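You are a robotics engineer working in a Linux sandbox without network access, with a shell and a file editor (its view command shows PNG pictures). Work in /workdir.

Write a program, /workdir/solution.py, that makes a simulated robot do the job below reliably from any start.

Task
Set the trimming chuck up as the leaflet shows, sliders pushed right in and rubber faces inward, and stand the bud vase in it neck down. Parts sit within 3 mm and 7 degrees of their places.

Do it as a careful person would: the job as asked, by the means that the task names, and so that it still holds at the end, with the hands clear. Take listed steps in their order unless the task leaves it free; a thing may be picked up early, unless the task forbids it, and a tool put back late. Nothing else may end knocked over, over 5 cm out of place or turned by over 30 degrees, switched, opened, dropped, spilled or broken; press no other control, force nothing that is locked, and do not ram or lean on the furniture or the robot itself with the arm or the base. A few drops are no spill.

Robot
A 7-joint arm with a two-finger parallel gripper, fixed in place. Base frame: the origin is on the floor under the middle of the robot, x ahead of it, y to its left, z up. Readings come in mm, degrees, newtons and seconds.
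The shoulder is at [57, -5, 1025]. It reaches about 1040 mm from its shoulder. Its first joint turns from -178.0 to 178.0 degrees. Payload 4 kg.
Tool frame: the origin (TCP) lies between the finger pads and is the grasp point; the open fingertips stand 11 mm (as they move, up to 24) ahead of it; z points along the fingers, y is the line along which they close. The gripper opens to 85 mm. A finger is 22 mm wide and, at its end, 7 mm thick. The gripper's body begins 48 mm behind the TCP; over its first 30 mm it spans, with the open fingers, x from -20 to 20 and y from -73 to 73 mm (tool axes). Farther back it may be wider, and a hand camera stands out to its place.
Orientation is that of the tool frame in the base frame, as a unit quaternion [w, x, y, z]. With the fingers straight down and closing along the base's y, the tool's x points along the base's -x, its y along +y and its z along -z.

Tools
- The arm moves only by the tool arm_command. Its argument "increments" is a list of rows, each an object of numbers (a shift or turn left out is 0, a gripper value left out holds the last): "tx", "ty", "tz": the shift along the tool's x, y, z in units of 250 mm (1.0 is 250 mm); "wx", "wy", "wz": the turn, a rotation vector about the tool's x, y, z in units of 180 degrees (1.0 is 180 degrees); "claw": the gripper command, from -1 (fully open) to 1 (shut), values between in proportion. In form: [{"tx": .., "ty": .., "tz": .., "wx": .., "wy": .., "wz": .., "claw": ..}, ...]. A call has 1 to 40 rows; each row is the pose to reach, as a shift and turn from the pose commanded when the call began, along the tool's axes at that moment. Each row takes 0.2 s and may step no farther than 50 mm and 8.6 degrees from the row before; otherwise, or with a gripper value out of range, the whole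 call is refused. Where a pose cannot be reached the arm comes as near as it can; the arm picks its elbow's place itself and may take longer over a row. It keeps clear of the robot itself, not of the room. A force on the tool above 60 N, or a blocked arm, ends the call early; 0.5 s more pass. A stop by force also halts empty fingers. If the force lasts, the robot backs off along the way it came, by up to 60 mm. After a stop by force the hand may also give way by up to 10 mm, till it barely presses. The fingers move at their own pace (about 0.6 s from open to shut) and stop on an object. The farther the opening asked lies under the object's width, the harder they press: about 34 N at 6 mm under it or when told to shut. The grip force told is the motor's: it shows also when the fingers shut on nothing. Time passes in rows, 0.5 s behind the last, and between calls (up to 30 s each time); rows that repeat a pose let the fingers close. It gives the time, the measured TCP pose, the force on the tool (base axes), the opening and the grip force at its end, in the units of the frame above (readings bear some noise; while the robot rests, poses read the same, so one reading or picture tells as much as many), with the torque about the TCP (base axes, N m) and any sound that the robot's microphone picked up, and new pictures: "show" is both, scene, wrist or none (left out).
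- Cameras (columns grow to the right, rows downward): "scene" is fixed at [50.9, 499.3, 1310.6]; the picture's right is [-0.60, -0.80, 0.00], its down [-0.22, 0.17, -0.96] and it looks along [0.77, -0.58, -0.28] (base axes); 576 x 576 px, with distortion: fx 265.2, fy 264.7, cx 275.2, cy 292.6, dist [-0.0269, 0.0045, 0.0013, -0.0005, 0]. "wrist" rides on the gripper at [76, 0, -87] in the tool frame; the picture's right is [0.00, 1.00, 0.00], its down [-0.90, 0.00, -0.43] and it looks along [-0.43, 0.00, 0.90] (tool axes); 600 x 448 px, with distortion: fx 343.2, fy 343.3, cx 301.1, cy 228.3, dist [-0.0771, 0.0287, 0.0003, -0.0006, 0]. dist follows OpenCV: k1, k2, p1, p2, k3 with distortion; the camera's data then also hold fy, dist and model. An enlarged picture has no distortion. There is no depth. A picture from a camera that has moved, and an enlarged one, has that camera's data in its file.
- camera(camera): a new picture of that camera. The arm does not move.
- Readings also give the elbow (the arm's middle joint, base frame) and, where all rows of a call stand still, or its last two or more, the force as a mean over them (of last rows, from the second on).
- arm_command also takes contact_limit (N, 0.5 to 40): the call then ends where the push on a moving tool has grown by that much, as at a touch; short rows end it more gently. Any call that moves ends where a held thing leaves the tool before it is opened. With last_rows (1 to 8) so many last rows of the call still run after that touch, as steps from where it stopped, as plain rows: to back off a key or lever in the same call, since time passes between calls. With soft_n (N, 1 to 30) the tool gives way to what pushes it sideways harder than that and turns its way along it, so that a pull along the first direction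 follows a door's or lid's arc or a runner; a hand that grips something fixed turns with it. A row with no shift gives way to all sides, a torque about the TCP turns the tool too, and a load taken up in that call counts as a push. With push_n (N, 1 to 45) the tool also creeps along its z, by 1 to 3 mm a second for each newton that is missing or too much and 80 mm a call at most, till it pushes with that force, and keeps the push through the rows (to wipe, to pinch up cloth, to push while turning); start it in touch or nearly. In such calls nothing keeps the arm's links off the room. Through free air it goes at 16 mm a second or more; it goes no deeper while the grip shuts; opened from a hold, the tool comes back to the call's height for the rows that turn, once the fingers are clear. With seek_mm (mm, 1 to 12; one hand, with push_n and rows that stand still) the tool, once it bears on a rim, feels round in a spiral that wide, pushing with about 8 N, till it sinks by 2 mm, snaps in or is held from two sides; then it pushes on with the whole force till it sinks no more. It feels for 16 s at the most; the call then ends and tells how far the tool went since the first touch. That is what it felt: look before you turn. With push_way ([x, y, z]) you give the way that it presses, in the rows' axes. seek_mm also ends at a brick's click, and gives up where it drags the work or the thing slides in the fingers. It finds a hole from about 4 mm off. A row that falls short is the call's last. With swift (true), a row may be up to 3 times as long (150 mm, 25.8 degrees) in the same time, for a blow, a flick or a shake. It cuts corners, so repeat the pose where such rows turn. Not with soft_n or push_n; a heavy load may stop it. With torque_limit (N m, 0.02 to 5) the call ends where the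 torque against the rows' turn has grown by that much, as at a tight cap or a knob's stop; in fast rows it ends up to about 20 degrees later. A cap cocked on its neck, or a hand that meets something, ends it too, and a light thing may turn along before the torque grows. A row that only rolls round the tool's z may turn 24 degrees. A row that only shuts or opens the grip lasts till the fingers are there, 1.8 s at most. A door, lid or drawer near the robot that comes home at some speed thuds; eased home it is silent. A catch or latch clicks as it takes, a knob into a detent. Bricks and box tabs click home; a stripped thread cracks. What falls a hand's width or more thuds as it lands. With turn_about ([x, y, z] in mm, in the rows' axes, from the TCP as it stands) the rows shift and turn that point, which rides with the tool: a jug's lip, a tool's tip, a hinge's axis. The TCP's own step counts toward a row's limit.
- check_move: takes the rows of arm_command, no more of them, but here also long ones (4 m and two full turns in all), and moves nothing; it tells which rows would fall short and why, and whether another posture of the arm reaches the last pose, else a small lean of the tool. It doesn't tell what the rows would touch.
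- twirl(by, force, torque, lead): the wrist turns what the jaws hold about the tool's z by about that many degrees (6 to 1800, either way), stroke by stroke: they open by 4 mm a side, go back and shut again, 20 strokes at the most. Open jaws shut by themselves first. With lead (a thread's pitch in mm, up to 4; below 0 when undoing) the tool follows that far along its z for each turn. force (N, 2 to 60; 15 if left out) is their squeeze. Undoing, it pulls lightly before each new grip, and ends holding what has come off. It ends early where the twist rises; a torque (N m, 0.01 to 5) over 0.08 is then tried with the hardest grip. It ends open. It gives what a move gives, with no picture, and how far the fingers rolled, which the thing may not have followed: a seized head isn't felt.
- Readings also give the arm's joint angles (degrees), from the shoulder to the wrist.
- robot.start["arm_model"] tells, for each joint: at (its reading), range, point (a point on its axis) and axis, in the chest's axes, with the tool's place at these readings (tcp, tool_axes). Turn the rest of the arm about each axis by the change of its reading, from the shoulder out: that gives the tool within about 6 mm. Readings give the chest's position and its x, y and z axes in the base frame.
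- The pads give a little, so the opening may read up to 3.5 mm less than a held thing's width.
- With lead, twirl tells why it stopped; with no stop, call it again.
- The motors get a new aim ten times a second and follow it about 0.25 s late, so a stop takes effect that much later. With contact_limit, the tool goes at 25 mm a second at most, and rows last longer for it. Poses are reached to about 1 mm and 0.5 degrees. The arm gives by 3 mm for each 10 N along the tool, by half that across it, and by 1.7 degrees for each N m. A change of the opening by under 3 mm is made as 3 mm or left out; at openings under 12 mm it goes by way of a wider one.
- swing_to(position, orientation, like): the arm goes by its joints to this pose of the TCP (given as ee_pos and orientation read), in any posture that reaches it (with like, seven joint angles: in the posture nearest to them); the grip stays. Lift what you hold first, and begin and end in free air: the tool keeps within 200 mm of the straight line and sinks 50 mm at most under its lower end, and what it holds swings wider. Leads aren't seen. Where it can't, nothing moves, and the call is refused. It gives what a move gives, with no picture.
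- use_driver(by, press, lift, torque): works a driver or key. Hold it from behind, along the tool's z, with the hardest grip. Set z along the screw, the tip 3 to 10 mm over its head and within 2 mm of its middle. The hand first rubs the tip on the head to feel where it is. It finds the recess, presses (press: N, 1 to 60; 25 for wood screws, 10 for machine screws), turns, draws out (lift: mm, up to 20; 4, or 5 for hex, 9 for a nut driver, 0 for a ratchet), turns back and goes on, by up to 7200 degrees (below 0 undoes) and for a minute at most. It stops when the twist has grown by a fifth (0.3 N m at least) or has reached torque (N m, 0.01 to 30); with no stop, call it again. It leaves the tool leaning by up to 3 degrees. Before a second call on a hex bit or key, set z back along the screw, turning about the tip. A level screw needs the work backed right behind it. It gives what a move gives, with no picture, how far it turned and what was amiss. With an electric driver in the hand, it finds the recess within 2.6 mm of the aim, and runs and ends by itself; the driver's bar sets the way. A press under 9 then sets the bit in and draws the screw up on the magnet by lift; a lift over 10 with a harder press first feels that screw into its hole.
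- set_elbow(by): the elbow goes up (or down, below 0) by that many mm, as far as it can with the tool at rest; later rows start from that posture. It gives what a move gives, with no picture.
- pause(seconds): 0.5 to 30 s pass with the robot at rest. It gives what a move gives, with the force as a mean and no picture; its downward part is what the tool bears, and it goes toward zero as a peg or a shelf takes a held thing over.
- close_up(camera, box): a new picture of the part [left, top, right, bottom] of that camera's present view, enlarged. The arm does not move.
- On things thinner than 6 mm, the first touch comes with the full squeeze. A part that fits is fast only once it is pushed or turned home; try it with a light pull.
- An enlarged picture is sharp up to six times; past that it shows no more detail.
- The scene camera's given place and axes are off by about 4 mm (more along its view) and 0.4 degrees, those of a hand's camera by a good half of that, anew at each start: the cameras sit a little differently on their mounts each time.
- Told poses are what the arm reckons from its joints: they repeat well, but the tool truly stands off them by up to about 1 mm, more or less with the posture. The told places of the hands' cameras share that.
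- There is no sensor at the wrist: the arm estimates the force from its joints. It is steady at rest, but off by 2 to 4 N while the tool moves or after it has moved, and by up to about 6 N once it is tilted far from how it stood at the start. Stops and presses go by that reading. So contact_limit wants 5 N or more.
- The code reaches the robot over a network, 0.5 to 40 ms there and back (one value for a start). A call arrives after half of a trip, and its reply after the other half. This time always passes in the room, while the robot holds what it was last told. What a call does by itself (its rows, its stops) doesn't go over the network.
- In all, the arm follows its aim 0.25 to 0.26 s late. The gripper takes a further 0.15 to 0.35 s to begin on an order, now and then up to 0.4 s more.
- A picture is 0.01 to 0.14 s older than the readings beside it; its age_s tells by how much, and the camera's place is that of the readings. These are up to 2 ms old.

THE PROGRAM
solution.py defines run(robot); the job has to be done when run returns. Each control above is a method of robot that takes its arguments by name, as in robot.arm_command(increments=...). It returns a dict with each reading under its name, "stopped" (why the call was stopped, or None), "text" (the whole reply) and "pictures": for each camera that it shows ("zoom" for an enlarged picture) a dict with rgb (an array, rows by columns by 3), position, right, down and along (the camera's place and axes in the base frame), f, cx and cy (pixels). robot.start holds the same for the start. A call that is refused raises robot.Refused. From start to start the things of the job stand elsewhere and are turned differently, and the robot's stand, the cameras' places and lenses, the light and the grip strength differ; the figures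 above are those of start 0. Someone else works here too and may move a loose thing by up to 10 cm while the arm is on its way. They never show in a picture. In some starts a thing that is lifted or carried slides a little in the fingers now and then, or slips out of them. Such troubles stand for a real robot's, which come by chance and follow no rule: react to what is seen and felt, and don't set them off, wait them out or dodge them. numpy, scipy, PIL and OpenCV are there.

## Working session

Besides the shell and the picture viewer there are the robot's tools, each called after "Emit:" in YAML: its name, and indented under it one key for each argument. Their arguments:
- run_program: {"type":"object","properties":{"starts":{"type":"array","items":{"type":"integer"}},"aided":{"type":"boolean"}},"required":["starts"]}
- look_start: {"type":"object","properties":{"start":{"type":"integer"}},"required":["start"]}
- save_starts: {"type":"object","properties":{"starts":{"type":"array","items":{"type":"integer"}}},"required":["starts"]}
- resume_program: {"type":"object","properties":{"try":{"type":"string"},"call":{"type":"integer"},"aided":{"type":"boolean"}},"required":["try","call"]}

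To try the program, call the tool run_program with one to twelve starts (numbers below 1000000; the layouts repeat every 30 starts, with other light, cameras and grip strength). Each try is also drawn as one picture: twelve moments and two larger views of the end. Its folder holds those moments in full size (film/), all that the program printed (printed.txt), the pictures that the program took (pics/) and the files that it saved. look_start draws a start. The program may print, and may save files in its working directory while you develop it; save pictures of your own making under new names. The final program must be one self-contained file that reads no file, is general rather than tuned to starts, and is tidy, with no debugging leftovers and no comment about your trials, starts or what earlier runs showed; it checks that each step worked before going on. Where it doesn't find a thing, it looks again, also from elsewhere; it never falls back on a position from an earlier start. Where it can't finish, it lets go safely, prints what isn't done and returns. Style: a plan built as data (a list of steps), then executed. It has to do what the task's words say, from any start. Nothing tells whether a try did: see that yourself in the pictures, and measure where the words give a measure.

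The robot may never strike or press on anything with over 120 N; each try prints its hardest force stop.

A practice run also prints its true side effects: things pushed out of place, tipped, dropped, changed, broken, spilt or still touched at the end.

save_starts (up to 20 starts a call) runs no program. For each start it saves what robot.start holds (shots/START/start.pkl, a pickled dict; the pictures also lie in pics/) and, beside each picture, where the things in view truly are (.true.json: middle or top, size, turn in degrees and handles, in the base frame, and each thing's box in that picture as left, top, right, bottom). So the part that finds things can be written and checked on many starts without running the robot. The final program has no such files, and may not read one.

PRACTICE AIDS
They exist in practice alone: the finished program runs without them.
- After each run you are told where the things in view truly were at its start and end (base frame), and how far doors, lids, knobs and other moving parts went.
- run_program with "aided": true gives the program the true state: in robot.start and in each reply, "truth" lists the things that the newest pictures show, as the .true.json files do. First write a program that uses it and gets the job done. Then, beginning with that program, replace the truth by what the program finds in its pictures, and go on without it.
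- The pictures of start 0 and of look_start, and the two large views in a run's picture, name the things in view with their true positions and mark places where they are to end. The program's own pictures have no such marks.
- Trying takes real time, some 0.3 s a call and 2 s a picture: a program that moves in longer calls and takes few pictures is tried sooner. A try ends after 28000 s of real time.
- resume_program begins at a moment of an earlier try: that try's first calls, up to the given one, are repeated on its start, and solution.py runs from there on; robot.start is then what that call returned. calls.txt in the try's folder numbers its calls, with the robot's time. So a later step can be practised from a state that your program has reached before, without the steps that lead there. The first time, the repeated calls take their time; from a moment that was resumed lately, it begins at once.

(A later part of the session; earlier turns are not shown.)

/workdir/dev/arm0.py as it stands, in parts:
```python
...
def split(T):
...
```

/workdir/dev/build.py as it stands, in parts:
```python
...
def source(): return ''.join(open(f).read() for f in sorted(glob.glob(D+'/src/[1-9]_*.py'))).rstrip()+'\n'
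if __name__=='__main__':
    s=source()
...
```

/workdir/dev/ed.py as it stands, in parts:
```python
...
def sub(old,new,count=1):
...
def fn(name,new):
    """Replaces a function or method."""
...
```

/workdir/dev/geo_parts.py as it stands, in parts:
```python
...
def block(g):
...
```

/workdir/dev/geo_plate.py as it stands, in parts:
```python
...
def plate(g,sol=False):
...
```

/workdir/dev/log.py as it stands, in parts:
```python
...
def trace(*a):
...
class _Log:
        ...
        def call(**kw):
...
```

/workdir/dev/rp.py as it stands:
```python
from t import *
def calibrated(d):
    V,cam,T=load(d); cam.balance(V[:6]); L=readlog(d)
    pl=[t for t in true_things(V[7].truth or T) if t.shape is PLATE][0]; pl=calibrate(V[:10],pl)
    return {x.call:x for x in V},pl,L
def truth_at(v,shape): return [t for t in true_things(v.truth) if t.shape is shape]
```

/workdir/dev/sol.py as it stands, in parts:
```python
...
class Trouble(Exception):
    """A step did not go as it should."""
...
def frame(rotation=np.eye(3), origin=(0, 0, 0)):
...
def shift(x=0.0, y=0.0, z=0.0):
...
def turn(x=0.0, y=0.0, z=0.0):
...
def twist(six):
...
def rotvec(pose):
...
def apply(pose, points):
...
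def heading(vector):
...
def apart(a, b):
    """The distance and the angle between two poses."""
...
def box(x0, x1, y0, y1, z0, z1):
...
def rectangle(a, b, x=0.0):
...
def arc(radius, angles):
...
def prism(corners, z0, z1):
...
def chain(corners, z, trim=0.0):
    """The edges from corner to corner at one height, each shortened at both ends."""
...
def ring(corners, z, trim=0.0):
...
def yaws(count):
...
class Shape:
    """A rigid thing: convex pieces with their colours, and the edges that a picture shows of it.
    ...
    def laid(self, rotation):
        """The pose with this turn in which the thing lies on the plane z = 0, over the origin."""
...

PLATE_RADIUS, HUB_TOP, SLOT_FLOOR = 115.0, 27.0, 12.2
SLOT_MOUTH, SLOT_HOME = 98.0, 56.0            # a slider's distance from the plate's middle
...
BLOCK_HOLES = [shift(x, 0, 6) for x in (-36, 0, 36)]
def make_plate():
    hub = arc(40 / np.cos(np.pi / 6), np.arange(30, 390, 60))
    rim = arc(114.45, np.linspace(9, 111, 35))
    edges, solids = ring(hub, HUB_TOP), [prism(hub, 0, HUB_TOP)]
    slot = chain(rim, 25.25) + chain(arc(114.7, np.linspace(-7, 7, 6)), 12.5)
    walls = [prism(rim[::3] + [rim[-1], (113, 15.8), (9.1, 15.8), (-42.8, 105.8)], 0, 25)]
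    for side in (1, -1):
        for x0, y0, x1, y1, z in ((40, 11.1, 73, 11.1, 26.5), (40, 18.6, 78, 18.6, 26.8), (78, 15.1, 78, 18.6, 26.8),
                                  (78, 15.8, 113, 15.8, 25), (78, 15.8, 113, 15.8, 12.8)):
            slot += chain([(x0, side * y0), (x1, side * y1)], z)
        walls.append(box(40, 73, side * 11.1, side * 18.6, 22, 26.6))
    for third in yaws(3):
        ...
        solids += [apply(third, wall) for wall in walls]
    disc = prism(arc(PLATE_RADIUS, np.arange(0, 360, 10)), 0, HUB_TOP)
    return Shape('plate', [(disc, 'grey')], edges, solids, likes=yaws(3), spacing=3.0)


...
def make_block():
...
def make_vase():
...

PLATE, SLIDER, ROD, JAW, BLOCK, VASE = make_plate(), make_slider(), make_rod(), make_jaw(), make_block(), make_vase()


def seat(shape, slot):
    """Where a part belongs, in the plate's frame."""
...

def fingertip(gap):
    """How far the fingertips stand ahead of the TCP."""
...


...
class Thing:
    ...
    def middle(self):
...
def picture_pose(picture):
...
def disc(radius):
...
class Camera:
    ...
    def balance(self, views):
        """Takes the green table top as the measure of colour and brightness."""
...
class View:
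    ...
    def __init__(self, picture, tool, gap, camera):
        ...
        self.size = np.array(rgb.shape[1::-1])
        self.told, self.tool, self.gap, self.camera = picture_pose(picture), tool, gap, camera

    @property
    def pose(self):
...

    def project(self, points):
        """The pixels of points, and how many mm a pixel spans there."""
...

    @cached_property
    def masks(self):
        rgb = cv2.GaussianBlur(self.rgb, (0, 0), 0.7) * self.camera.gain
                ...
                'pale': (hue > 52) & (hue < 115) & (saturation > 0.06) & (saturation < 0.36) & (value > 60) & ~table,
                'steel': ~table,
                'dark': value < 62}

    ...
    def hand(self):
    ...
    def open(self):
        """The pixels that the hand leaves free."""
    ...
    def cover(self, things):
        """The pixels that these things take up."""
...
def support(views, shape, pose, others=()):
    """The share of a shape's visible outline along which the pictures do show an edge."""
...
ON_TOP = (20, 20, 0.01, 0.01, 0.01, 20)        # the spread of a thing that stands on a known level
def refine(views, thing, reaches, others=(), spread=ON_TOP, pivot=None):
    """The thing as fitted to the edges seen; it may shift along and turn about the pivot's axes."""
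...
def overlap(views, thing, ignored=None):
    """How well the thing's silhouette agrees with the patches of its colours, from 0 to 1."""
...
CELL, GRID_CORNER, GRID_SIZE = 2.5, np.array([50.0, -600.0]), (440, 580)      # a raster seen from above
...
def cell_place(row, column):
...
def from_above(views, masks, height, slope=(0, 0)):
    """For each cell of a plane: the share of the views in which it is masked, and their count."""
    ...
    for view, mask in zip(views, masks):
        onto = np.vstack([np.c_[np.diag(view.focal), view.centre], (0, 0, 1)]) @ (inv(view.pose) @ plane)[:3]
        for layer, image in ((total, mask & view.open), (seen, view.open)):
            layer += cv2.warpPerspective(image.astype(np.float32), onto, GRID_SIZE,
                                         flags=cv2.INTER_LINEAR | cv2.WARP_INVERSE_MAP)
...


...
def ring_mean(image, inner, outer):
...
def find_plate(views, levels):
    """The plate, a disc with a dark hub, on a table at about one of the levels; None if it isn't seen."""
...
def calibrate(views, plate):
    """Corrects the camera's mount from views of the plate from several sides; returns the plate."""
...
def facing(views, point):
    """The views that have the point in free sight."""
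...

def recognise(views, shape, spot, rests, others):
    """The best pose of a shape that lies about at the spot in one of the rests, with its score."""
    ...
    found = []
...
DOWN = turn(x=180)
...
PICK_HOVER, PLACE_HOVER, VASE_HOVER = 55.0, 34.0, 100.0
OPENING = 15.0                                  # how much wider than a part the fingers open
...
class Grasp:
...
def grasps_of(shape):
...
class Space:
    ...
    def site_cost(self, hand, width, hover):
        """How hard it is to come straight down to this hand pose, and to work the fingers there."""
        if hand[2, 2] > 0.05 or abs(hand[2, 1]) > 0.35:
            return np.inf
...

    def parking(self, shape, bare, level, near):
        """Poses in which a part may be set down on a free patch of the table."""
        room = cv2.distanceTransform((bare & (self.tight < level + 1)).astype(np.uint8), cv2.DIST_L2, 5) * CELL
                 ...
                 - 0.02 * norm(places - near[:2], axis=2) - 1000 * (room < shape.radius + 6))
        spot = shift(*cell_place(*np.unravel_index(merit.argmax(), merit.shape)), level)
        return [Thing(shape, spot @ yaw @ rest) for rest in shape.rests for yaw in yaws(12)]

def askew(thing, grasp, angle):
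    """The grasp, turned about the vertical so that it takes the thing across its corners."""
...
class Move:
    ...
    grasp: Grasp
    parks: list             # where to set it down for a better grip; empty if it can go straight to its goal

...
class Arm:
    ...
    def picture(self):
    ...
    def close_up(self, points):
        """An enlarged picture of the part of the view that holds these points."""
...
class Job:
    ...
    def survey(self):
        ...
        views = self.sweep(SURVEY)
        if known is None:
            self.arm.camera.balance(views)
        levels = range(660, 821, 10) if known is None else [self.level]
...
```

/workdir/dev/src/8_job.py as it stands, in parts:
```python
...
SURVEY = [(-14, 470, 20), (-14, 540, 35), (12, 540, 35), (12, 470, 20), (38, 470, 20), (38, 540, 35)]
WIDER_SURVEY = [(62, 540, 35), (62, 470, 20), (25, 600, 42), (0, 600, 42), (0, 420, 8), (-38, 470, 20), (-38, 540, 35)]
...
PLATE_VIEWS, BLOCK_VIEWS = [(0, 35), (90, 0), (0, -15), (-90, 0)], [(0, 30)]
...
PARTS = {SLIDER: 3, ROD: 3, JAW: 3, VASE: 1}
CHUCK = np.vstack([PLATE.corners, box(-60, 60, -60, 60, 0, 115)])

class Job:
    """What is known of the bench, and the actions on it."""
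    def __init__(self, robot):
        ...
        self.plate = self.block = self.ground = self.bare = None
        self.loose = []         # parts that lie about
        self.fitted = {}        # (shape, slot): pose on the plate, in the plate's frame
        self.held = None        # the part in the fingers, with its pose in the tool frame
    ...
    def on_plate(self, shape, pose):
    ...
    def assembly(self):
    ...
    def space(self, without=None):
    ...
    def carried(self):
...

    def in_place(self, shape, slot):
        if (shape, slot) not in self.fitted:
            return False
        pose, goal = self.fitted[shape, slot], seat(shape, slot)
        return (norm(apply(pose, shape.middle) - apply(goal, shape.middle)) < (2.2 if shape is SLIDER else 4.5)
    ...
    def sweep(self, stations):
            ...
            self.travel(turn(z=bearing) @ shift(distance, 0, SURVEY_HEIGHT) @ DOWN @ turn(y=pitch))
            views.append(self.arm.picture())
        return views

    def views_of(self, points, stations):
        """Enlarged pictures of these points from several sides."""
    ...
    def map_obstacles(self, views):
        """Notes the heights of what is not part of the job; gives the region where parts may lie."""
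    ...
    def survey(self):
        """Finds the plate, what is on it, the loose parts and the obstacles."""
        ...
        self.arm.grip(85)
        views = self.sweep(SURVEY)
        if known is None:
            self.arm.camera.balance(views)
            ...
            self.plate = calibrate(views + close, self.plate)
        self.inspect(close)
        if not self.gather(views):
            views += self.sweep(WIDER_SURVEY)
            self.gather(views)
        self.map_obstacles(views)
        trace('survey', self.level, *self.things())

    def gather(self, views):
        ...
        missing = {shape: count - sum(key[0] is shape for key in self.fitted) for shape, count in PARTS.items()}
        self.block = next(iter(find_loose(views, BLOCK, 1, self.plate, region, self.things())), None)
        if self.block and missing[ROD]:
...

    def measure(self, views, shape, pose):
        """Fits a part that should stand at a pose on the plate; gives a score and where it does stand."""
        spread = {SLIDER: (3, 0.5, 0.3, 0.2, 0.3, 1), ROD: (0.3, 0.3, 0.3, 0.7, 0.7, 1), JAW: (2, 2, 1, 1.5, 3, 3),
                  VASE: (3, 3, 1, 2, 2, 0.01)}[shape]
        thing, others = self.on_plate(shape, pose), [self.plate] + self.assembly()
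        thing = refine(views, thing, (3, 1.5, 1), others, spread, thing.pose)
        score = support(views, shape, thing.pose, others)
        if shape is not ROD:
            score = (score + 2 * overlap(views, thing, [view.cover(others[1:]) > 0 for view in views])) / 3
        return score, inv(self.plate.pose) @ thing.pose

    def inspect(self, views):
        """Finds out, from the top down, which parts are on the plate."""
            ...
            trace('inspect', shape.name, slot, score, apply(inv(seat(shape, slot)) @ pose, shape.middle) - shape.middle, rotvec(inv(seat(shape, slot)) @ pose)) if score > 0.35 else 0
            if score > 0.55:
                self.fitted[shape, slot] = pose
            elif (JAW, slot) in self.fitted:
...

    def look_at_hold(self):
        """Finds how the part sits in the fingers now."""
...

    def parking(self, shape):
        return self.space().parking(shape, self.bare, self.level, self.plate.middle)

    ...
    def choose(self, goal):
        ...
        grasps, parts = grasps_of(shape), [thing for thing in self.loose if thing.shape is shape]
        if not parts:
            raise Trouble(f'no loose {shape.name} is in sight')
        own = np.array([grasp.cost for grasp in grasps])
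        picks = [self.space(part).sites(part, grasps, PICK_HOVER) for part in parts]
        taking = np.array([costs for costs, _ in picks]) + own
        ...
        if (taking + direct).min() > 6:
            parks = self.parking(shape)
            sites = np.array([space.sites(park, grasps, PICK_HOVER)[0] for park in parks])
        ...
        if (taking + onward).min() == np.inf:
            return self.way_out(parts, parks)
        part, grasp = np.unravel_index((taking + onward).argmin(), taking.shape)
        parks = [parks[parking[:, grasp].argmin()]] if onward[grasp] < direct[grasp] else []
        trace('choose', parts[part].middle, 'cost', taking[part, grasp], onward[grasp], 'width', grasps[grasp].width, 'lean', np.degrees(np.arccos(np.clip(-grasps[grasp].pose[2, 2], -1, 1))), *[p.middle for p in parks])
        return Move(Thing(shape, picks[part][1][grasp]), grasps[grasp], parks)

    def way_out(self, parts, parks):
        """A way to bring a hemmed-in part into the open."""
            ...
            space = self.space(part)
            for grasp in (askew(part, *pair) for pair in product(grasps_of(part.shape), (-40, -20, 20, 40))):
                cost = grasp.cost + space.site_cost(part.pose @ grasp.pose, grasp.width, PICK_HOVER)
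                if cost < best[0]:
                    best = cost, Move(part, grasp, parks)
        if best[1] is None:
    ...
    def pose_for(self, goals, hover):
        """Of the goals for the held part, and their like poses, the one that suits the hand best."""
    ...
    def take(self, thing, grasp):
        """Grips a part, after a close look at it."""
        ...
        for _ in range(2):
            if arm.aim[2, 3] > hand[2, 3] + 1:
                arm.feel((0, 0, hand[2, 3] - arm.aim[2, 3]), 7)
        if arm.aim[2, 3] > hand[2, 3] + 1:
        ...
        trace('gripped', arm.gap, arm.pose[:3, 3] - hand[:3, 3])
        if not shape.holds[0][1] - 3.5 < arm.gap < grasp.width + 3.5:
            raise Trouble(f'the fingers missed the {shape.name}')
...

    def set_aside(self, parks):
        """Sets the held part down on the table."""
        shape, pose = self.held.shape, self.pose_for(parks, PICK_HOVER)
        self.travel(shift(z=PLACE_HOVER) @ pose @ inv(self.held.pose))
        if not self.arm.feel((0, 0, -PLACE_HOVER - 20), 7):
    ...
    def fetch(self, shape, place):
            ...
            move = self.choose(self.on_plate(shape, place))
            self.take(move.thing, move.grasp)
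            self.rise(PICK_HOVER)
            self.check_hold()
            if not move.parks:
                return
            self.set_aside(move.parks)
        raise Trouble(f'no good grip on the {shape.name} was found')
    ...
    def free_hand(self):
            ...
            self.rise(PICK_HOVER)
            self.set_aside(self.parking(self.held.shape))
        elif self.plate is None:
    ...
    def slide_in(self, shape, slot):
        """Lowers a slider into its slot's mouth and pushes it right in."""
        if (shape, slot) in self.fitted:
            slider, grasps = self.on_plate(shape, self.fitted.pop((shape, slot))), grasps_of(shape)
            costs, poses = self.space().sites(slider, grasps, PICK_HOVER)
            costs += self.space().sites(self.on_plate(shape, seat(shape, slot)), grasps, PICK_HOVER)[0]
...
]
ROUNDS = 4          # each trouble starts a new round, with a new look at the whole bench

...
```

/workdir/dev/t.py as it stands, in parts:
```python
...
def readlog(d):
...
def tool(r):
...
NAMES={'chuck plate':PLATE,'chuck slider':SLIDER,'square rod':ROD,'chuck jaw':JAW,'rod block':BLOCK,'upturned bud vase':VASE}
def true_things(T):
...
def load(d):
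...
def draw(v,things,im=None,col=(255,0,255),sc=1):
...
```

View /workdir/pics/a.png

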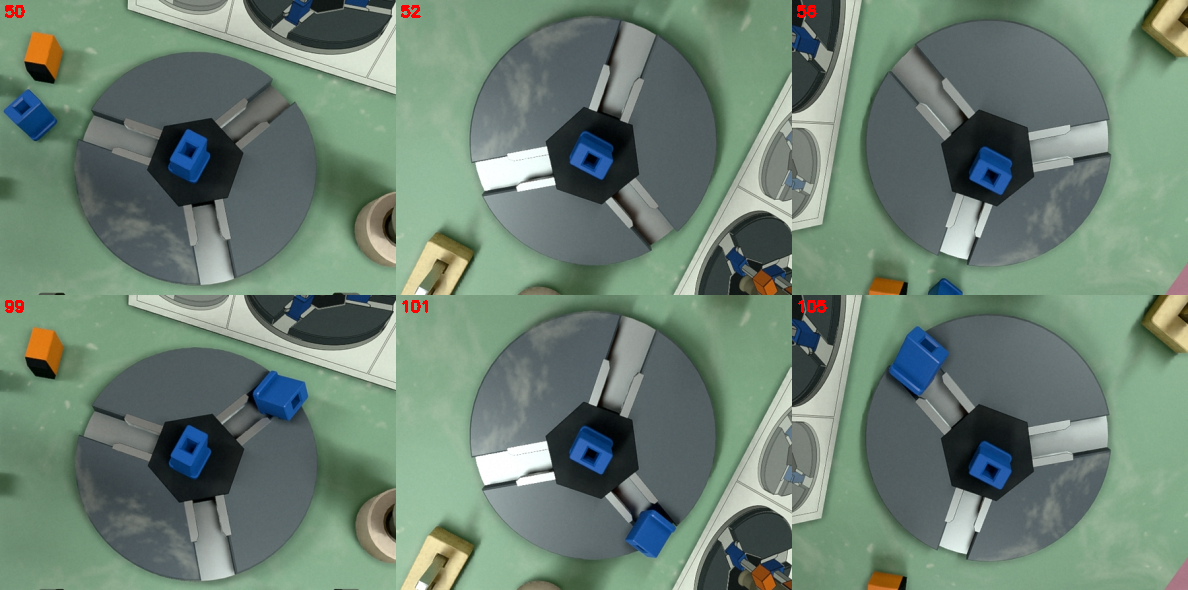

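```bash
cd /workdir/dev; cat > c1.py <<'EOF'
from rp import *
for d in sorted(glob.glob('/workdir/runs/01[67]_*'))[int(sys.argv[1])::2]:
    V,cam,T=load(d); cam.balance(V[:6]); tp=[t for t in true_things(V[7].truth) if t.shape is PLATE][0]
    pl=find_plate(V[:6],range(660,821,10)); out=['%.1f'%pl.pose[2,3]]
    for i in range(3):
        pl=calibrate(V[:10],pl); out+=['| z%.1f'%pl.pose[2,3],cam.offset[:3,3].round(1),rotvec(cam.offset).round(2),'%.2f'%support(V[6:10],PLATE,pl.pose)]
    print(d[-7:],*out)
EOF
(python3 c1.py 0 > /tmp/o1 2>&1 & python3 c1.py 1 > /tmp/o2 2>&1; wait); cat /tmp/o1 /tmp/o2
```

```text
_start0 736.7 | z740.4 [ 1.8  1.1 -2.7] [ 0.06 -0.07  0.15] 0.81 | z740.8 [ 1.8  1.3 -3.1] [ 0.08 -0.07  0.15] 0.81 | z740.8 [ 1.8  1.4 -3.1] [ 0.09 -0.07  0.15] 0.81
_start2 737.5 | z739.8 [-0.7  0.2 -1.5] [0.01 0.09 0.06] 0.89 | z739.9 [-0.7  0.2 -1.6] [0.01 0.09 0.06] 0.88 | z739.9 [-0.7  0.3 -1.7] [0.01 0.09 0.06] 0.89
start10 738.5 | z740.6 [-1.5  1.5 -1. ] [0.03 0.13 0.13] 0.89 | z740.7 [-1.6  1.6 -1.1] [0.04 0.14 0.13] 0.88 | z740.7 [-1.6  1.7 -1.1] [0.04 0.14 0.13] 0.88
start12 741.1 | z739.0 [1.8 0.5 1.2] [0.18 0.24 0.12] 0.79 | z739.0 [1.8 0.6 1.2] [0.2  0.25 0.12] 0.79 | z739.0 [1.8 0.6 1.2] [0.2  0.25 0.12] 0.79
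_start4 743.4 | z740.1 [0.6 0.4 2.8] [ 0.09 -0.    0.17] 0.82 | z739.9 [0.6 0.4 3. ] [ 0.1  -0.    0.17] 0.82 | z739.9 [0.6 0.4 3. ] [ 0.1  -0.    0.17] 0.82
_start6 738.4 | z739.1 [ 1.3 -0.1 -1.1] [ 0.01  0.03 -0.25] 0.78 | z739.2 [ 1.3 -0.  -1.1] [ 0.01  0.03 -0.26] 0.78 | z739.2 [ 1.3 -0.  -1.1] [ 0.01  0.03 -0.26] 0.78
_start8 740.3 | z739.9 [-1.9  1.7  1.2] [ 0.    0.05 -0.17] 0.85 | z739.9 [-2.   1.8  1.3] [ 0.02  0.06 -0.17] 0.85 | z739.8 [-2.   1.8  1.3] [ 0.02  0.06 -0.17] 0.86
_start1 738.7 | z740.1 [-0.4 -0.3 -2.1] [ 0.01 -0.22  0.04] 0.78 | z740.2 [-0.4 -0.3 -2.3] [ 0.01 -0.23  0.04] 0.78 | z740.2 [-0.4 -0.3 -2.3] [ 0.01 -0.23  0.04] 0.78
_start3 737.8 | z737.1 [2.4 1.5 3.4] [-0.1   0.23  0.07] 0.49 | z738.8 [3.7 2.  1.6] [-0.08  0.24  0.19] 0.78 | z739.0 [3.7 2.1 1.5] [-0.06  0.23  0.2 ] 0.77
start11 738.7 | z740.2 [ 2.3  1.  -1.6] [ 0.13 -0.24 -0.01] 0.82 | z740.4 [ 2.5  1.2 -1.8] [ 0.15 -0.25 -0.01] 0.81 | z740.4 [ 2.5  1.2 -1.8] [ 0.15 -0.25 -0.01] 0.81
start13 740.0 | z739.6 [3.1 0.8 0.7] [-0.02 -0.06  0.15] 0.86 | z739.5 [3.2 0.8 0.8] [-0.01 -0.06  0.16] 0.86 | z739.5 [3.2 0.8 0.8] [-0.01 -0.06  0.16] 0.86
_start5 733.0 | z739.1 [-2.   2.1 -3.7] [-0.06  0.11  0.13] 0.90 | z739.5 [-2.1  2.3 -3.9] [-0.04  0.12  0.13] 0.90 | z739.5 [-2.1  2.4 -4. ] [-0.04  0.12  0.13] 0.90
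_start7 739.7 | z740.5 [-1.6 -2.7 -3.5] [ 0.12  0.   -0.03] 0.88 | z740.7 [-1.6 -2.8 -3.7] [ 0.11  0.   -0.03] 0.88 | z740.7 [-1.6 -2.8 -3.7] [ 0.11  0.01 -0.03] 0.88
_start9 743.6 | z740.1 [0.  1.1 4.6] [-0.02 -0.12 -0.1 ] 0.89 | z739.8 [0.1 1.1 5. ] [-0.01 -0.13 -0.1 ] 0.90 | z739.7 [0.1 1.1 5. ] [-0.02 -0.13 -0.11] 0.90
```

```bash
cd /workdir/dev; python3 - <<'EOF'
from ed import *
sub("""        if known is None:
            self.plate = calibrate(views + close, self.plate)""","""        for _ in range(3 if known is None else 0):
            self.plate = calibrate(views + close, self.plate)""")
s=open('rp.py').read().replace("pl=calibrate(V[:10],pl)","pl=calibrate(V[:10],calibrate(V[:10],pl))"); open('rp.py','w').write(s)
EOF
cat > h1.py <<'EOF'
from rp import *
SH={'slider':SLIDER,'rod':ROD,'jaw':JAW,'vase':VASE}
def level_axes(tool):
    y=tool[:3,1]; z=np.array([0,0,1.])-y*y[2]; z/=norm(z)
    return frame(np.c_[np.cross(y,z),y,z],apply(tool,(0,0,12)))
def sc(v,t): return support([v],t.shape,t.pose)
for d in sorted(glob.glob('/workdir/runs/01[67]_*'))[int(sys.argv[1])::2]:
    v,pl,L=calibrated(d); held=None
    for l in open(d+'/trace.txt'):
        w=l.split(); c=int(w[0])
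        if w[1]=='ref':
            S=SH[w[2].split('-')[0]]; x=v[c]; t=min(truth_at(x,S),key=lambda t:norm(t.middle-x.tool[:3,3])); t.pose[2,3]+=pl.pose[2,3]-740
            # square it to the fingers
            yaw=(heading(x.tool[:3,1])-heading(t.pose[:,0])+45)%90-45; t=Thing(S,t.pose@turn(z=yaw))
            t0=t; t=refine([x],t,(3,1.5,.7),(),(1.5,1.5,.05,.1,.1,.2),level_axes(x.tool)); held=inv(x.tool)@t.pose; s0=sc(x,t); first=True; true0=apply(inv(x.tool),t0.middle-(0,0,pl.pose[2,3]-740))
        elif w[1]=='hold' and w[2]=='*' and first:
            first=False; x=v[c]; st=Thing(S,x.tool@held); P=level_axes(x.tool)
            def fit(g,r): return refine([x],g,r,(),(float(sys.argv[2]),1,4,.1,float(sys.argv[3]),.2),P)
            a=fit(st,(1.5,.7)); b=max((fit(Thing(S,shift(z=-dz)@st.pose),(3,1.5,.7)) for dz in (2,5,8,11)),key=lambda t:sc(x,t))
            t=a if sc(x,a)>sc(x,b)-.03 else b
            o=min((o for o in x.truth if NAMES.get(o['name']) is S),key=lambda o:norm(o['centre']-st.middle))
            print(d[-7:],c,S.name,'%.2f %.2f %.2f %.2f'%(s0,sc(x,st),sc(x,a),sc(x,b)),*((t.middle-st.middle)@P[:3,:3]).round(2),rotvec(inv(x.tool)@t.pose@inv(held))[1].round(2),*((o['centre']-apply(x.tool,true0))@P[:3,:3]).round(1),o['tilt'])
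EOF
cat > h2.sh <<'EOF'
(python3 h1.py 0 $1 $2 > /tmp/o1 2>&1 & python3 h1.py 1 $1 $2 > /tmp/o2 2>&1; wait); cat /tmp/o1 /tmp/o2 > /tmp/o3
python3 - <<'PY'
import numpy as np
np.set_printoptions(suppress=True,precision=2,linewidth=200)
R=[l.split() for l in open('/tmp/o3')]
for n in ('slider','rod','jaw','vase'):
    A=np.array([r[3:] for r in R if r[2]==n],float); q=A[:,10]>-1.9
    print(n,len(A),'min scores',A[:,:4].min(0),'mean',A[q,4:8].mean(0),'sd',A[q,4:8].std(0),'max',abs(A[q,4:8]).max(0))
for r in R:
    a=np.array(r[3:],float)
    if a[10]<-1.9 or abs(a[4])>1 or abs(a[6])>1.5 or abs(a[7])>1.5: print(*r)
PY
EOF
bash h2.sh 0.2 1.5
```

```text
slider 39 min scores [0.65 0.28 0.64 0.73] mean [-0.27  0.02  0.58  0.45] sd [0.31 0.54 0.71 0.75] max [1.02 1.21 2.62 2.32]
rod 36 min scores [0.68 0.45 0.82 0.88] mean [-0.12  0.05 -0.28  0.34] sd [0.1  0.37 0.74 0.23] max [0.34 1.02 2.08 0.86]
jaw 36 min scores [0.82 0.37 0.81 0.79] mean [-0.03  0.04  0.29  0.14] sd [0.14 0.64 0.74 0.93] max [0.33 1.31 1.81 2.01]
vase 12 min scores [0.7  0.5  0.74 0.74] mean [-0.38 -0.15  0.08  0.46] sd [0.31 0.38 0.28 0.47] max [0.78 1.21 0.64 1.06]
_start0 74 slider 0.65 0.41 0.78 0.84 -0.94 -0.94 1.37 2.32 -1.2 0.7 -0.7 0
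_start0 93 rod 0.87 0.93 0.90 0.99 -0.21 0.1 -1.52 0.49 -0.2 0.2 -0.2 0
_start0 173 jaw 0.91 0.43 0.96 0.79 -0.06 -0.87 -0.75 -1.77 -1.0 0.4 -0.7 0
_start2 61 slider 0.69 0.62 0.77 0.73 0.42 -0.2 2.62 -0.76 0.4 0.0 -0.4 1
_start2 80 slider 0.85 0.52 0.83 0.86 -1.02 0.8 1.46 2.29 -0.6 -0.5 0.8 1
_start2 179 jaw 0.99 0.82 1.00 1.00 -0.14 0.08 0.43 -2.01 -0.1 -0.0 -0.5 0
start12 74 slider 0.99 0.62 0.96 0.96 0.38 -0.37 1.82 -1.39 0.5 -1.2 0.2 0
_start4 36 slider 0.71 0.47 0.95 0.95 0.07 0.51 -1.77 -0.86 0.8 -0.2 -3.4 1
_start4 130 rod 0.87 0.84 0.89 0.96 -0.21 -0.18 -2.08 0.53 0.2 0.4 -1.2 0
_start4 146 jaw 0.89 0.50 0.99 0.99 -0.05 0.77 0.89 1.74 0.6 -0.2 -0.2 0
_start4 162 jaw 0.90 0.53 0.90 0.88 -0.1 -0.32 -3.59 -0.46 0.2 0.3 -2.9 1
_start6 74 slider 0.87 0.49 0.64 0.96 -0.32 0.45 -4.44 0.31 -0.2 0.4 -3.7 0
_start6 204 jaw 0.96 0.76 0.91 0.97 -0.15 0.35 -1.81 0.01 0.3 -0.9 0.0 0
_start8 104 slider 0.97 0.69 0.97 0.97 -0.02 -0.1 -3.04 0.11 -0.5 -0.4 -4.4 0
_start8 123 rod 0.86 0.83 0.88 0.99 -0.17 -0.21 -2.03 0.41 -0.8 0.2 -2.0 0
_start8 246 jaw 1.00 0.59 1.00 1.00 -0.04 -0.18 -2.62 1.77 0.4 -0.3 -5.4 2
_start3 125 rod 0.88 0.45 0.91 0.95 -0.24 -0.75 -2.03 0.65 -0.0 -0.1 -0.8 0
_start3 173 jaw 0.96 0.73 1.00 1.00 0.3 -0.15 1.71 -0.73 -0.3 -0.1 0.8 0
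start11 36 slider 0.86 0.28 0.96 0.96 0.02 -0.82 1.88 -0.19 0.9 -0.2 0.3 0
start11 74 slider 1.00 0.47 0.90 0.90 -0.68 0.79 -0.6 1.79 -0.5 -0.4 0.1 1
_start5 141 jaw 0.98 0.57 0.91 0.90 -0.04 -0.61 0.66 1.79 0.5 0.3 0.2 0
_start5 173 jaw 0.99 0.51 0.99 0.98 0.09 0.93 -0.32 -1.63 -0.0 -0.1 0.3 0
_start9 141 jaw 0.99 0.98 1.00 1.00 -0.07 -0.14 0.3 1.62 -0.2 0.1 0.3 0
_start9 173 jaw 0.99 0.43 0.88 0.86 0.31 0.56 1.81 0.34 -0.6 1.0 -0.4 0
```

```bash
cd /workdir/dev; python3 - <<'EOF'
from ed import *
# plate heights
sub("""    disc = prism(arc(PLATE_RADIUS, np.arange(0, 360, 10)), 0, HUB_TOP)
    return Shape('plate', [(disc, 'grey')], edges""","""    pieces = [prism(arc(PLATE_RADIUS, np.arange(0, 360, 10)), 0, PLATE_TOP), prism(hub, 0, HUB_TOP)]
    pieces += [apply(third, box(40, 78, -18.6, 18.6, 0, HUB_TOP)) for third in yaws(3)]
    return Shape('plate', [(piece, 'grey') for piece in pieces], edges""")
sub("PLATE_RADIUS, HUB_TOP, SLOT_FLOOR = 115.0, 27.0, 12.2","PLATE_RADIUS, PLATE_TOP, HUB_TOP, SLOT_FLOOR = 115.0, 25.25, 27.0, 12.2")
sub("chain(rim, 25.25)","chain(rim, PLATE_TOP)")
# change masks
sub("""        self.told, self.tool, self.gap, self.camera = picture_pose(picture), tool, gap, camera
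""","""        self.told, self.tool, self.gap, self.camera = picture_pose(picture), tool, gap, camera
        self.changed = True
""")
sub("""    @cached_property
    def masks(self):""",'''    def onto(self, plane):
        """The homography from a plane, given by two axes and its origin, to the picture."""
        return np.vstack([np.c_[np.diag(self.focal), self.centre], (0, 0, 1)]) @ (inv(self.pose) @ plane)[:3]

    def compare(self, earlier, height):
        """Marks what has changed since the earlier view that was taken from the same place."""
        plane = shift(z=height)[:, (0, 1, 3)]
        for other in earlier:
            distance, angle = apart(other.pose, self.pose)
            if distance < 25 and angle < 3:
                before = cv2.warpPerspective(other.rgb, self.onto(plane) @ inv(other.onto(plane)), tuple(self.size),
                                             borderMode=cv2.BORDER_REPLICATE)
                beyond = np.maximum(cv2.erode(before, disc(2)) - self.rgb, self.rgb - cv2.dilate(before, disc(2)))
                self.changed = (beyond * self.camera.gain).max(2) > 12

    @cached_property
    def masks(self):''')
sub("'steel': ~table,","'steel': ~table & self.changed,")
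sub("""        onto = np.vstack([np.c_[np.diag(view.focal), view.centre], (0, 0, 1)]) @ (inv(view.pose) @ plane)[:3]
""","")
sub("image.astype(np.float32), onto, GRID_SIZE","image.astype(np.float32), view.onto(plane), GRID_SIZE")
fn('climb','''
def climb(views, thing, ignored, axes=(0, 1, 5)):
    """Shifts and turns a thing, along and about the given axes, till its silhouette agrees best."""
    best = overlap(views, thing, ignored), thing
    for size, axis, sign in product((4, 4, 2, 1), axes, (1, -1)):
        for _ in range(4):
            pivot, move = shift(*best[1].middle), twist(sign * size * np.diag((1, 1, 1, 2.5, 2.5, 2.5))[axis])
            moved = Thing(thing.shape, pivot @ move @ inv(pivot) @ best[1].pose)
            score = overlap(views, moved, ignored)
            if score <= best[0]:
                break
            best = score, moved
    return best
''')
fn('recognise','''
def screens(views, others):
    """For each view, the pixels taken up by things that may hide or mimic the one sought."""
    return [view.cover([other for other in others if other.shape not in (PLATE, BLOCK)]) > 0 for view in views]


def likeness(views, thing, others, ignored=None):
    """How well the pictures bear out that the thing is there, from 0 to 1."""
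    edges = support(views, thing.shape, thing.pose, others)
    if thing.shape is ROD:
        return edges
    return (edges + 2 * overlap(views, thing, ignored or screens(views, others))) / 3


def best_fit(views, guesses, others, ignored, spread):
    """Of scored guesses, the one that fits best once refined, with its new score."""
    best = 0, None
    for score, thing in guesses:
        if score > max(score for score, _ in guesses) - 0.12:
            thing = refine(views, thing, (3, 1.5), others, spread)
            best = max(best, (likeness(views, thing, others, ignored), thing), key=lambda pair: pair[0])
    return best


def at_rest(views, shape, spot, rests, others):
    """The best pose of a shape that lies flat, in one of the rests, at about the spot; with its score."""
    ignored, guesses = screens(views, others), []
    for rest in rests:
        turns = yaws(1 if shape is VASE and rest is shape.rests[0] else 24)
        things = [Thing(shape, shift(*spot) @ yaw @ rest) for yaw in turns]
        scores = np.array([overlap(views, thing, ignored) for thing in things])
        peaks = np.flatnonzero((scores >= np.roll(scores, 1)) & (scores >= np.roll(scores, -1)) & (scores > 0.2))
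        guesses += [climb(views, things[k], ignored) for k in sorted(peaks, key=lambda k: -scores[k])[:4]]
    return best_fit(views, guesses, others, ignored, (20, 20, 5, 0.01, 0.01, 20) if shape is VASE else ON_TOP)


def anyhow(views, shape, spot, others):
    """The best pose of a shape that leans or lies in any way with its middle at about the spot; with its score."""
    ignored, into = screens(views, others), shift(*-shape.middle)
    things = [Thing(shape, frame(turned, spot) @ into) for turned in Rotation.random(250, random_state=0).as_matrix()]
    things.sort(key=lambda thing: -overlap(views, thing, ignored))
    guesses = [climb(views, thing, ignored, range(6)) for thing in things[:5]]
    centred = max(guesses, key=lambda pair: pair[0])[1].pose @ inv(into)
    turns = Rotation.create_group('O').as_matrix() if shape in (SLIDER, JAW) else [np.eye(3), turn(x=180)[:3, :3]]
    guesses = [climb(views, Thing(shape, centred @ frame(turned) @ into), ignored, range(6)) for turned in turns]
    return best_fit(views, guesses, others, ignored, [20] * 6)
''')
fn('spots','''
def spots(views, shape, heights, region, others, count):
    """The places over the region where the shape's colour gathers, the likeliest first."""
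    masks = [view.masks[shape.colour] & ~screen for view, screen in zip(views, screens(views, others))]
    blur = max(0.3 * np.ptp(shape.corners, axis=0).min(), 6) / CELL
    shares = (from_above(views, masks, height)[0] for height in heights)
    merits = np.array([cv2.GaussianBlur(share, (0, 0), blur) - ring_mean(share, shape.radius + 5, shape.radius + 20)
                       for share in shares])
    merit = merits.max(0)
    peaks = np.argwhere((merit == ndimage.maximum_filter(merit, int(30 / CELL))) & (merit > 0.2) & region)
    return [np.r_[cell_place(row, column), heights[merits[:, row, column].argmax()]]
            for row, column in sorted(peaks, key=lambda peak: -merit[tuple(peak)])[:count]]
''')
fn('find_loose','''
def distinct(scored, count, least):
    """The best of some scored things, each place once."""
    found = []
    for score, thing in sorted(scored, key=lambda pair: -pair[0]):
        if score > least and all(norm(thing.middle - other.middle) > 0.8 * thing.shape.radius for other in found):
            found.append(thing)
    return found[:count]


def find_standing(views, shape, count, level, region, others):
    """Up to count things of a shape that stand upright on the table."""
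    scored = [at_rest(facing(views, spot), shape, np.r_[spot[:2], level], shape.rests[:1], others)
              for spot in spots(views, shape, [level + 0.7 * shape.corners[:, 2].max()], region, others, count + 3)]
    return distinct(scored, count, 0.68)


def find_fallen(views, shape, count, plate, region, others):
    """Up to count things of a shape that have come to lie in any way, on the table or on the chuck."""
    level, scored = plate.pose[2, 3], []
    for spot in spots(views, shape, level + np.arange(6, 130, 8), region, others, count + 3):
        near = sorted(facing(views, spot), key=lambda view: view.project(spot[None])[1][0])[:6]
        out = norm(spot[:2] - plate.middle[:2])
        under = HUB_TOP if out < 40 else PLATE_TOP if out < PLATE_RADIUS else 0
        flat = at_rest(near, shape, np.r_[spot[:2], level + under], shape.rests, others)
        score, leaning = anyhow(near, shape, spot, others)
        trace('fallen', shape.name, spot, flat[0], flat[1] or '', score, leaning or '')
        scored.append(flat if flat[0] > score - 0.04 else (score, leaning))
        if len(distinct(scored, count, 0.75)) == count:
            break
    return distinct(scored, count, 0.6)
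''')
fn('askew','''
def rough_grasps(thing):
    """Grasps round a thing's middle that need not be square to its faces."""
    grasps = []
    for yaw, pitch, bite in product(yaws(24), range(-45, 46, 15), (8, 2, -4)):
        pose = inv(thing.pose) @ shift(*thing.middle) @ yaw @ DOWN @ turn(y=pitch)
        width = round(np.ptp(thing.shape.corners @ pose[:3, 1]))
        skew = np.degrees(np.arccos(min(1.0, abs(pose[:3, 1]).max())))
        if width + OPENING <= 85:
            grasps.append(Grasp(pose @ shift(z=bite - fingertip(width)), width, skew / 20 + (8 - bite) / 10))
    return grasps
''')
sub("for grasp in (askew(part, *pair) for pair in product(grasps_of(part.shape), (-40, -20, 20, 40))):","for grasp in rough_grasps(part):")
sub("abs(hand[2, 1]) > 0.35","abs(hand[2, 1]) > 0.5")
sub('''    def parking(self, shape, bare, level, near):
        """Poses in which a part may be set down on a free patch of the table."""''','''    def parking(self, shape, bare, level, near):
        """The middle of a free patch of the table, where a part may be set down."""''')
sub("""        spot = shift(*cell_place(*np.unravel_index(merit.argmax(), merit.shape)), level)
        return [Thing(shape, spot @ yaw @ rest) for rest in shape.rests for yaw in yaws(12)]""","""        return shift(*cell_place(*np.unravel_index(merit.argmax(), merit.shape)), level)""")
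sub('''    def parking(self, shape):
        return self.space().parking(shape, self.bare, self.level, self.plate.middle)''','''    def parks(self, shape):
        """The poses in which a part may be set down on the table; a held one also as it is now turned."""
        spot = self.space().parking(shape, self.bare, self.level, self.plate.middle)
        rests = shape.rests + ([shape.laid(frame(self.carried().pose[:3, :3]))] if self.held else [])
        return [Thing(shape, spot @ yaw @ rest) for rest in rests for yaw in yaws(12)]''')
sub("parks = self.parking(shape)","parks = self.parks(shape)")
sub("self.set_aside(self.parking(self.held.shape))","self.set_aside()")
sub("    parks: list             # where to set it down for a better grip; empty if it can go straight to its goal","    direct: bool            # whether it can go straight to its goal, or is first set down for a better grip\n    park: Thing = None      # how to set it down, if that matters")
sub("return self.way_out(parts, parks)","return self.way_out(parts)")
sub("def way_out(self, parts, parks):","def way_out(self, parts):")
sub("Move(part, grasp, parks)","Move(part, grasp, False)")
sub("parks = [parks[parking[:, grasp].argmin()]] if onward[grasp] < direct[grasp] else []","park = parks[parking[:, grasp].argmin()] if onward[grasp] < direct[grasp] else None")
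sub("*[p.middle for p in parks])","park and park.middle)")
sub("grasps[grasp], parks)","grasps[grasp], park is None, park)")
sub("""            if not move.parks:
                return
            self.set_aside(move.parks)""","""            if move.direct:
                return
            self.set_aside(move.park)""")
sub('''    def set_aside(self, parks):
        """Sets the held part down on the table."""
        shape, pose = self.held.shape, self.pose_for(parks, PICK_HOVER)
''','''    def set_aside(self, park=None):
        """Sets the held part down on the table."""
        shape = self.held.shape
        pose = self.pose_for([park] if park else self.parks(shape), PICK_HOVER)
''')
sub("""        if not parts:
            raise Trouble(f'no loose {shape.name} is in sight')
""","""        if not parts:
            raise Trouble(f'no loose {shape.name} is in sight')
        parts = [part for part in parts if norm((part.middle - self.plate.middle)[:2]) < PLATE_RADIUS + 10] or parts
""")
sub("""        views = self.sweep(SURVEY)
        if known is None:""","""        views = self.sweep(SURVEY)
        if known is None:""")
sub("""            views.append(self.arm.picture())
        return views""","""            views.append(self.arm.picture())
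        return views""")
sub("""        self.inspect(close)
        if not self.gather(views):
            views += self.sweep(WIDER_SURVEY)
            self.gather(views)
""","""        self.inspect(close)
        if not self.gather(views, close):
            views += self.sweep(WIDER_SURVEY)
            self.gather(views, close)
        self.first_views = self.first_views or views + close
""")
sub("        self.loose = []         # parts that lie about\n","        self.first_views = []   # the bench before any work\n        self.loose = []         # parts that lie about\n")
fn('gather','''
    def gather(self, views, close):
        """Finds the loose parts; tells whether all that are needed were found."""
        self.loose, self.block = [], None
        region = self.map_obstacles(views)

        def missing(shape):
            return max(0, PARTS[shape] - sum(thing.shape is shape for thing in self.things()))

        self.block = next(iter(find_standing(views, BLOCK, 1, self.level, region, self.things())), None)
        if self.block and missing(ROD):
            near = self.views_of(apply(self.block.pose, box(-65, 65, -30, 30, 0, 80)), BLOCK_VIEWS) or views
            self.block = refine(near, self.block, (3, 1.5))
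            rods = [Thing(ROD, self.block.pose @ hole) for hole in BLOCK_HOLES]
            trace('rods', np.array([10 * support(near, ROD, rod.pose, [self.block]) for rod in rods]))
            self.loose = [rod for rod in rods if support(near, ROD, rod.pose, [self.block]) > 0.6]
        for shape in filter(missing, (SLIDER, JAW, VASE)):
            self.loose += find_standing(views, shape, missing(shape), self.level, region, self.things())
        for view in views + close:
            view.compare(self.first_views, self.level + PLATE_TOP)
        for shape in filter(missing, (VASE, JAW, SLIDER, ROD)):
            for thing in find_fallen(views + close, shape, missing(shape), self.plate, region, self.things()):
                pose = inv(self.plate.pose) @ thing.pose
                slot = next((slot for slot in range(PARTS[shape]) if seated(shape, slot, pose)), None)
                if slot is None:
                    self.loose.append(thing)
                else:
                    self.fitted[shape, slot] = seat(shape, slot)
        return not any(map(missing, PARTS))
''')
sub("'steel': ~table & self.changed,\n                ","")
sub("""        self.changed = True
""","")
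sub("""                self.changed = (beyond * self.camera.gain).max(2) > 12""","""                self.masks['steel'] = ~self.masks['green'] & ((beyond * self.camera.gain).max(2) > 12)""")
sub("'dark': value < 62}","'steel': ~table,\n                'dark': value < 62}")
sub('"""Marks what has changed since the earlier view that was taken from the same place."""','"""Steel has no colour of its own: narrows it down to what differs from an earlier view from here."""')
fn('in_place','''
    def in_place(self, shape, slot):
        return (shape, slot) in self.fitted and seated(shape, slot, self.fitted[shape, slot])
''')
sub("def fingertip(gap):",'''def seated(shape, slot, pose):
    """Whether a part at this pose in the plate's frame is in its place, as closely as pictures tell."""
    goal = seat(shape, slot)
    return (norm(apply(pose, shape.middle) - apply(goal, shape.middle)) < (2.2 if shape is SLIDER else 4)
            and min(apart(pose @ like, goal)[1] for like in shape.likes) < 10)


def fingertip(gap):''')
fn('measure','''
    def measure(self, views, shape, pose):
        """Fits a part that should stand at a pose on the plate; gives a score and where it does stand."""
        thing, others = self.on_plate(shape, pose @ (JAW_SAG if shape is JAW else np.eye(4))), [self.plate] + self.assembly()
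        thing = refine(views, thing, (2.5, 1.5, 1), others, PLAY[shape], thing.pose)
        ignored = screens(views, others)
        if shape is SLIDER:
            ignored = [screen | (view.cover([thing]) > view.cover([Thing(SLIDER_HEAD, thing.pose)]))
                       for view, screen in zip(views, ignored)]
        return likeness(views, thing, others, ignored), inv(self.plate.pose) @ thing.pose
''')
sub("CHUCK = np","""# How far a part in its place may be shifted and turned; a jaw sags inward on its rod.
PLAY = {SLIDER: (3, 0.5, 0.3, 0.2, 0.3, 1), ROD: (0.3, 0.3, 0.3, 0.7, 0.7, 1), JAW: (1.5, 1.5, 0.3, 0.7, 0.5, 1),
        VASE: (2, 2, 0.5, 0.5, 0.5, 0.01)}
JAW_SAG = turn(y=-4.5)
CHUCK = np""")
sub("make_block(), make_vase()\n","make_block(), make_vase()\nSLIDER_HEAD = Shape('slider', [(box(-16, 16, -10, 10, 14, 36), 'blue')], ring(rectangle(16, 10), 36))    # over the slot\n")
sub("""            if score > 0.55:
                self.fitted""","""            if score > 0.62:
                self.fitted""")
sub("""            score = support(views, shape, thing.pose, others)
            if shape is not ROD:
                score = (score + 2 * overlap(views, thing, [views[0].cover([o for o in others if o.shape is shape]) > 0])) / 3
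        trace('look', score, thing)
        if score < 0.6:""","""            score = likeness(views, thing, others)
        trace('look', score, thing)
        if score < 0.55:""")
fn('look_at_hold','''
    def look_at_hold(self, lifted=True):
        """Finds how the part sits in the fingers: off to a side when just gripped, maybe slid down once lifted."""
        start, tool = self.carried(), self.arm.pose
        views = [self.arm.close_up(np.vstack([apply(shift(z=up) @ start.pose, start.shape.corners) for up in (3, -8)]))]
        level = np.cross(tool[:3, 1], (0, 0, 1))
        level /= norm(level)
        pivot = frame(np.c_[level, tool[:3, 1], np.cross(level, tool[:3, 1])], apply(tool, (0, 0, 12)))
        spread = (0.2, 1, 4, 0.1, 1, 0.2) if lifted else (1.5, 1.5, 0.05, 0.1, 0.1, 0.2)
        fits = [refine(views, Thing(start.shape, shift(z=-down) @ start.pose), (3, 1.5, 0.7), (), spread, pivot)
                for down in ((0, 3, 6, 9, 12) if lifted else (0,))]
        scores = [support(views, fit.shape, fit.pose) - 0.01 * norm(fit.middle - start.middle) for fit in fits]
        best = fits[np.argmax(scores)]
        trace('hold' if lifted else 'ref', max(scores), (best.middle - start.middle) @ pivot[:3, :3], rotvec(inv(tool) @ best.pose @ inv(self.held.pose))[1], best)
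        if max(scores) < 0.45:
            raise Trouble(f'the {start.shape.name} does not sit well in the fingers')
        self.held = Thing(start.shape, inv(tool) @ best.pose)
''')
import re
s=open('src/8_job.py').read(); s=re.sub(r"        trace\('ref', arm.close_up.*\n","",s); open('src/8_job.py','w').write(s)
sub("""            self.take(move.thing, move.grasp)
            self.rise""","""            self.take(move.thing, move.grasp)
            if move.direct:
                self.look_at_hold(lifted=False)
            self.rise""")
sub("""        if arm.aim[2, 3] > hand[2, 3] + 1:
            raise Trouble(f'the fingers met""","""        if arm.aim[2, 3] > hand[2, 3] + 3:
            raise Trouble(f'the fingers met""")
sub("if not shape.holds[0][1] - 3.5 < arm.gap","if not min(shape.holds[0][1], grasp.width) - 3.5 < arm.gap")
sub('''        if (shape, slot) in self.fitted:
            self.loose.append(self.on_plate(shape, self.fitted.pop((shape, slot))))
        self.fetch''','''        if (shape, slot) in self.fitted:
            self.loose.append(self.on_plate(shape, self.fitted.pop((shape, slot))))
        self.fetch''')
sub("ROUNDS = 4  ","ROUNDS = 10 ")
EOF
cat > f1.py <<'EOF'
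from rp import *
def resurvey(d,after):
    """The job as after a later survey that began after that call."""
    V,cam,T=load(d); L=readlog(d)
    class R: start=L[0][2]
    job=Job(R); job.arm.camera=cam; job.arm.grip=lambda g:None
    def feed(W):
        n=[0]; W=list(W); wide=[v for v in W[:20] if not v.zoom]
        def sweep(st): n[0]+=1; return wide[:6] if n[0]==1 else (wide[6:13] if len(wide)>=13 else [])
        job.sweep=sweep; job.views_of=lambda p,st:W[6:10] if len(st)>1 else [W[10]]*W[10].zoom
        def tr(*a): sol.trace0(*[terr(x,W[:12]) if isinstance(x,Thing) else x for x in a])
        sol.trace=tr
    sol.VERB=False; feed(V); job.survey(); sol.VERB=True
    for a in after:
        W=[v for v in V if v.call>a]; W=W[[v.zoom for v in W].index(False):]; feed(W); t0=time.time(); job.survey(); print('   time %.0f'%(time.time()-t0),[(k[0].name,k[1]) for k in job.fitted])
    return job,W
sol.trace0=sol.trace
def terr(x,W):
    T=[o for v in W for o in v.truth or [] if NAMES.get(o['name']) is x.shape]; tilt=np.degrees(np.arccos(np.clip(x.pose[2,2],-1,1)))
    if not T: return '%s@%s'%(x.shape.name,x.middle.round())
    o=min(T,key=lambda o:norm(o['centre']-x.middle)); return '%s%.1f t%.0f/%d'%(x.shape.name[0],norm(x.middle-o['centre']),tilt,o['tilt'])
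if __name__=='__main__':
    job,W=resurvey(glob.glob('/workdir/runs/'+sys.argv[1])[0],list(map(int,sys.argv[2:])))
    ims=[cv2.resize(draw(v,job.things()[1:]),(400,299)) for v in W[6:9]]+[cv2.resize(v.masks['steel'].astype(np.uint8)*255,(400,299))[:,:,None].repeat(3,2) for v in (W[2],W[6],W[7])]
    cv2.imwrite('/workdir/pics/a.png',np.vstack([np.hstack(ims[:3]),np.hstack(ims[3:])]))
EOF
python3 f1.py 017_start7 34 83
```

```text
    rods [9.7 9.9 9.8]
    fallen slider [582.5 215.0 778.7] 0.84 s1.7 t0/0 0.86 s2.4 t0/0
    survey 740.68 p1.9 t0/0 b0.9 t0/0 r1.6 t0/0 r0.9 t0/0 r1.1 t0/0 s1.0 t0/0 s1.1 t0/0 j1.2 t0/0 j1.3 t0/0 j0.9 t0/0 v1.5 t0/0 s1.7 t0/0
   time 7 []
    inspect slider 0 0.57 [40.1 0.1 -0.2] [-0.1 0.0 2.2]
    rods [10.0 10.0 9.7]
    fallen slider [670.0 160.0 770.7] 0.70 s5.1 t99/59 0.89 s1.5 t58/59
    fallen slider [582.5 215.0 778.7] 0.85 s1.8 t0/0 0.87 s2.2 t0/0
    survey 740.68 p2.1 t0/0 b1.1 t0/0 r1.8 t0/0 r1.1 t0/0 r1.2 t0/0 s1.0 t0/0 j1.2 t0/0 j1.1 t0/0 j0.8 t0/0 v1.7 t0/0 s1.5 t58/59 s1.8 t0/0
   time 10 []
```

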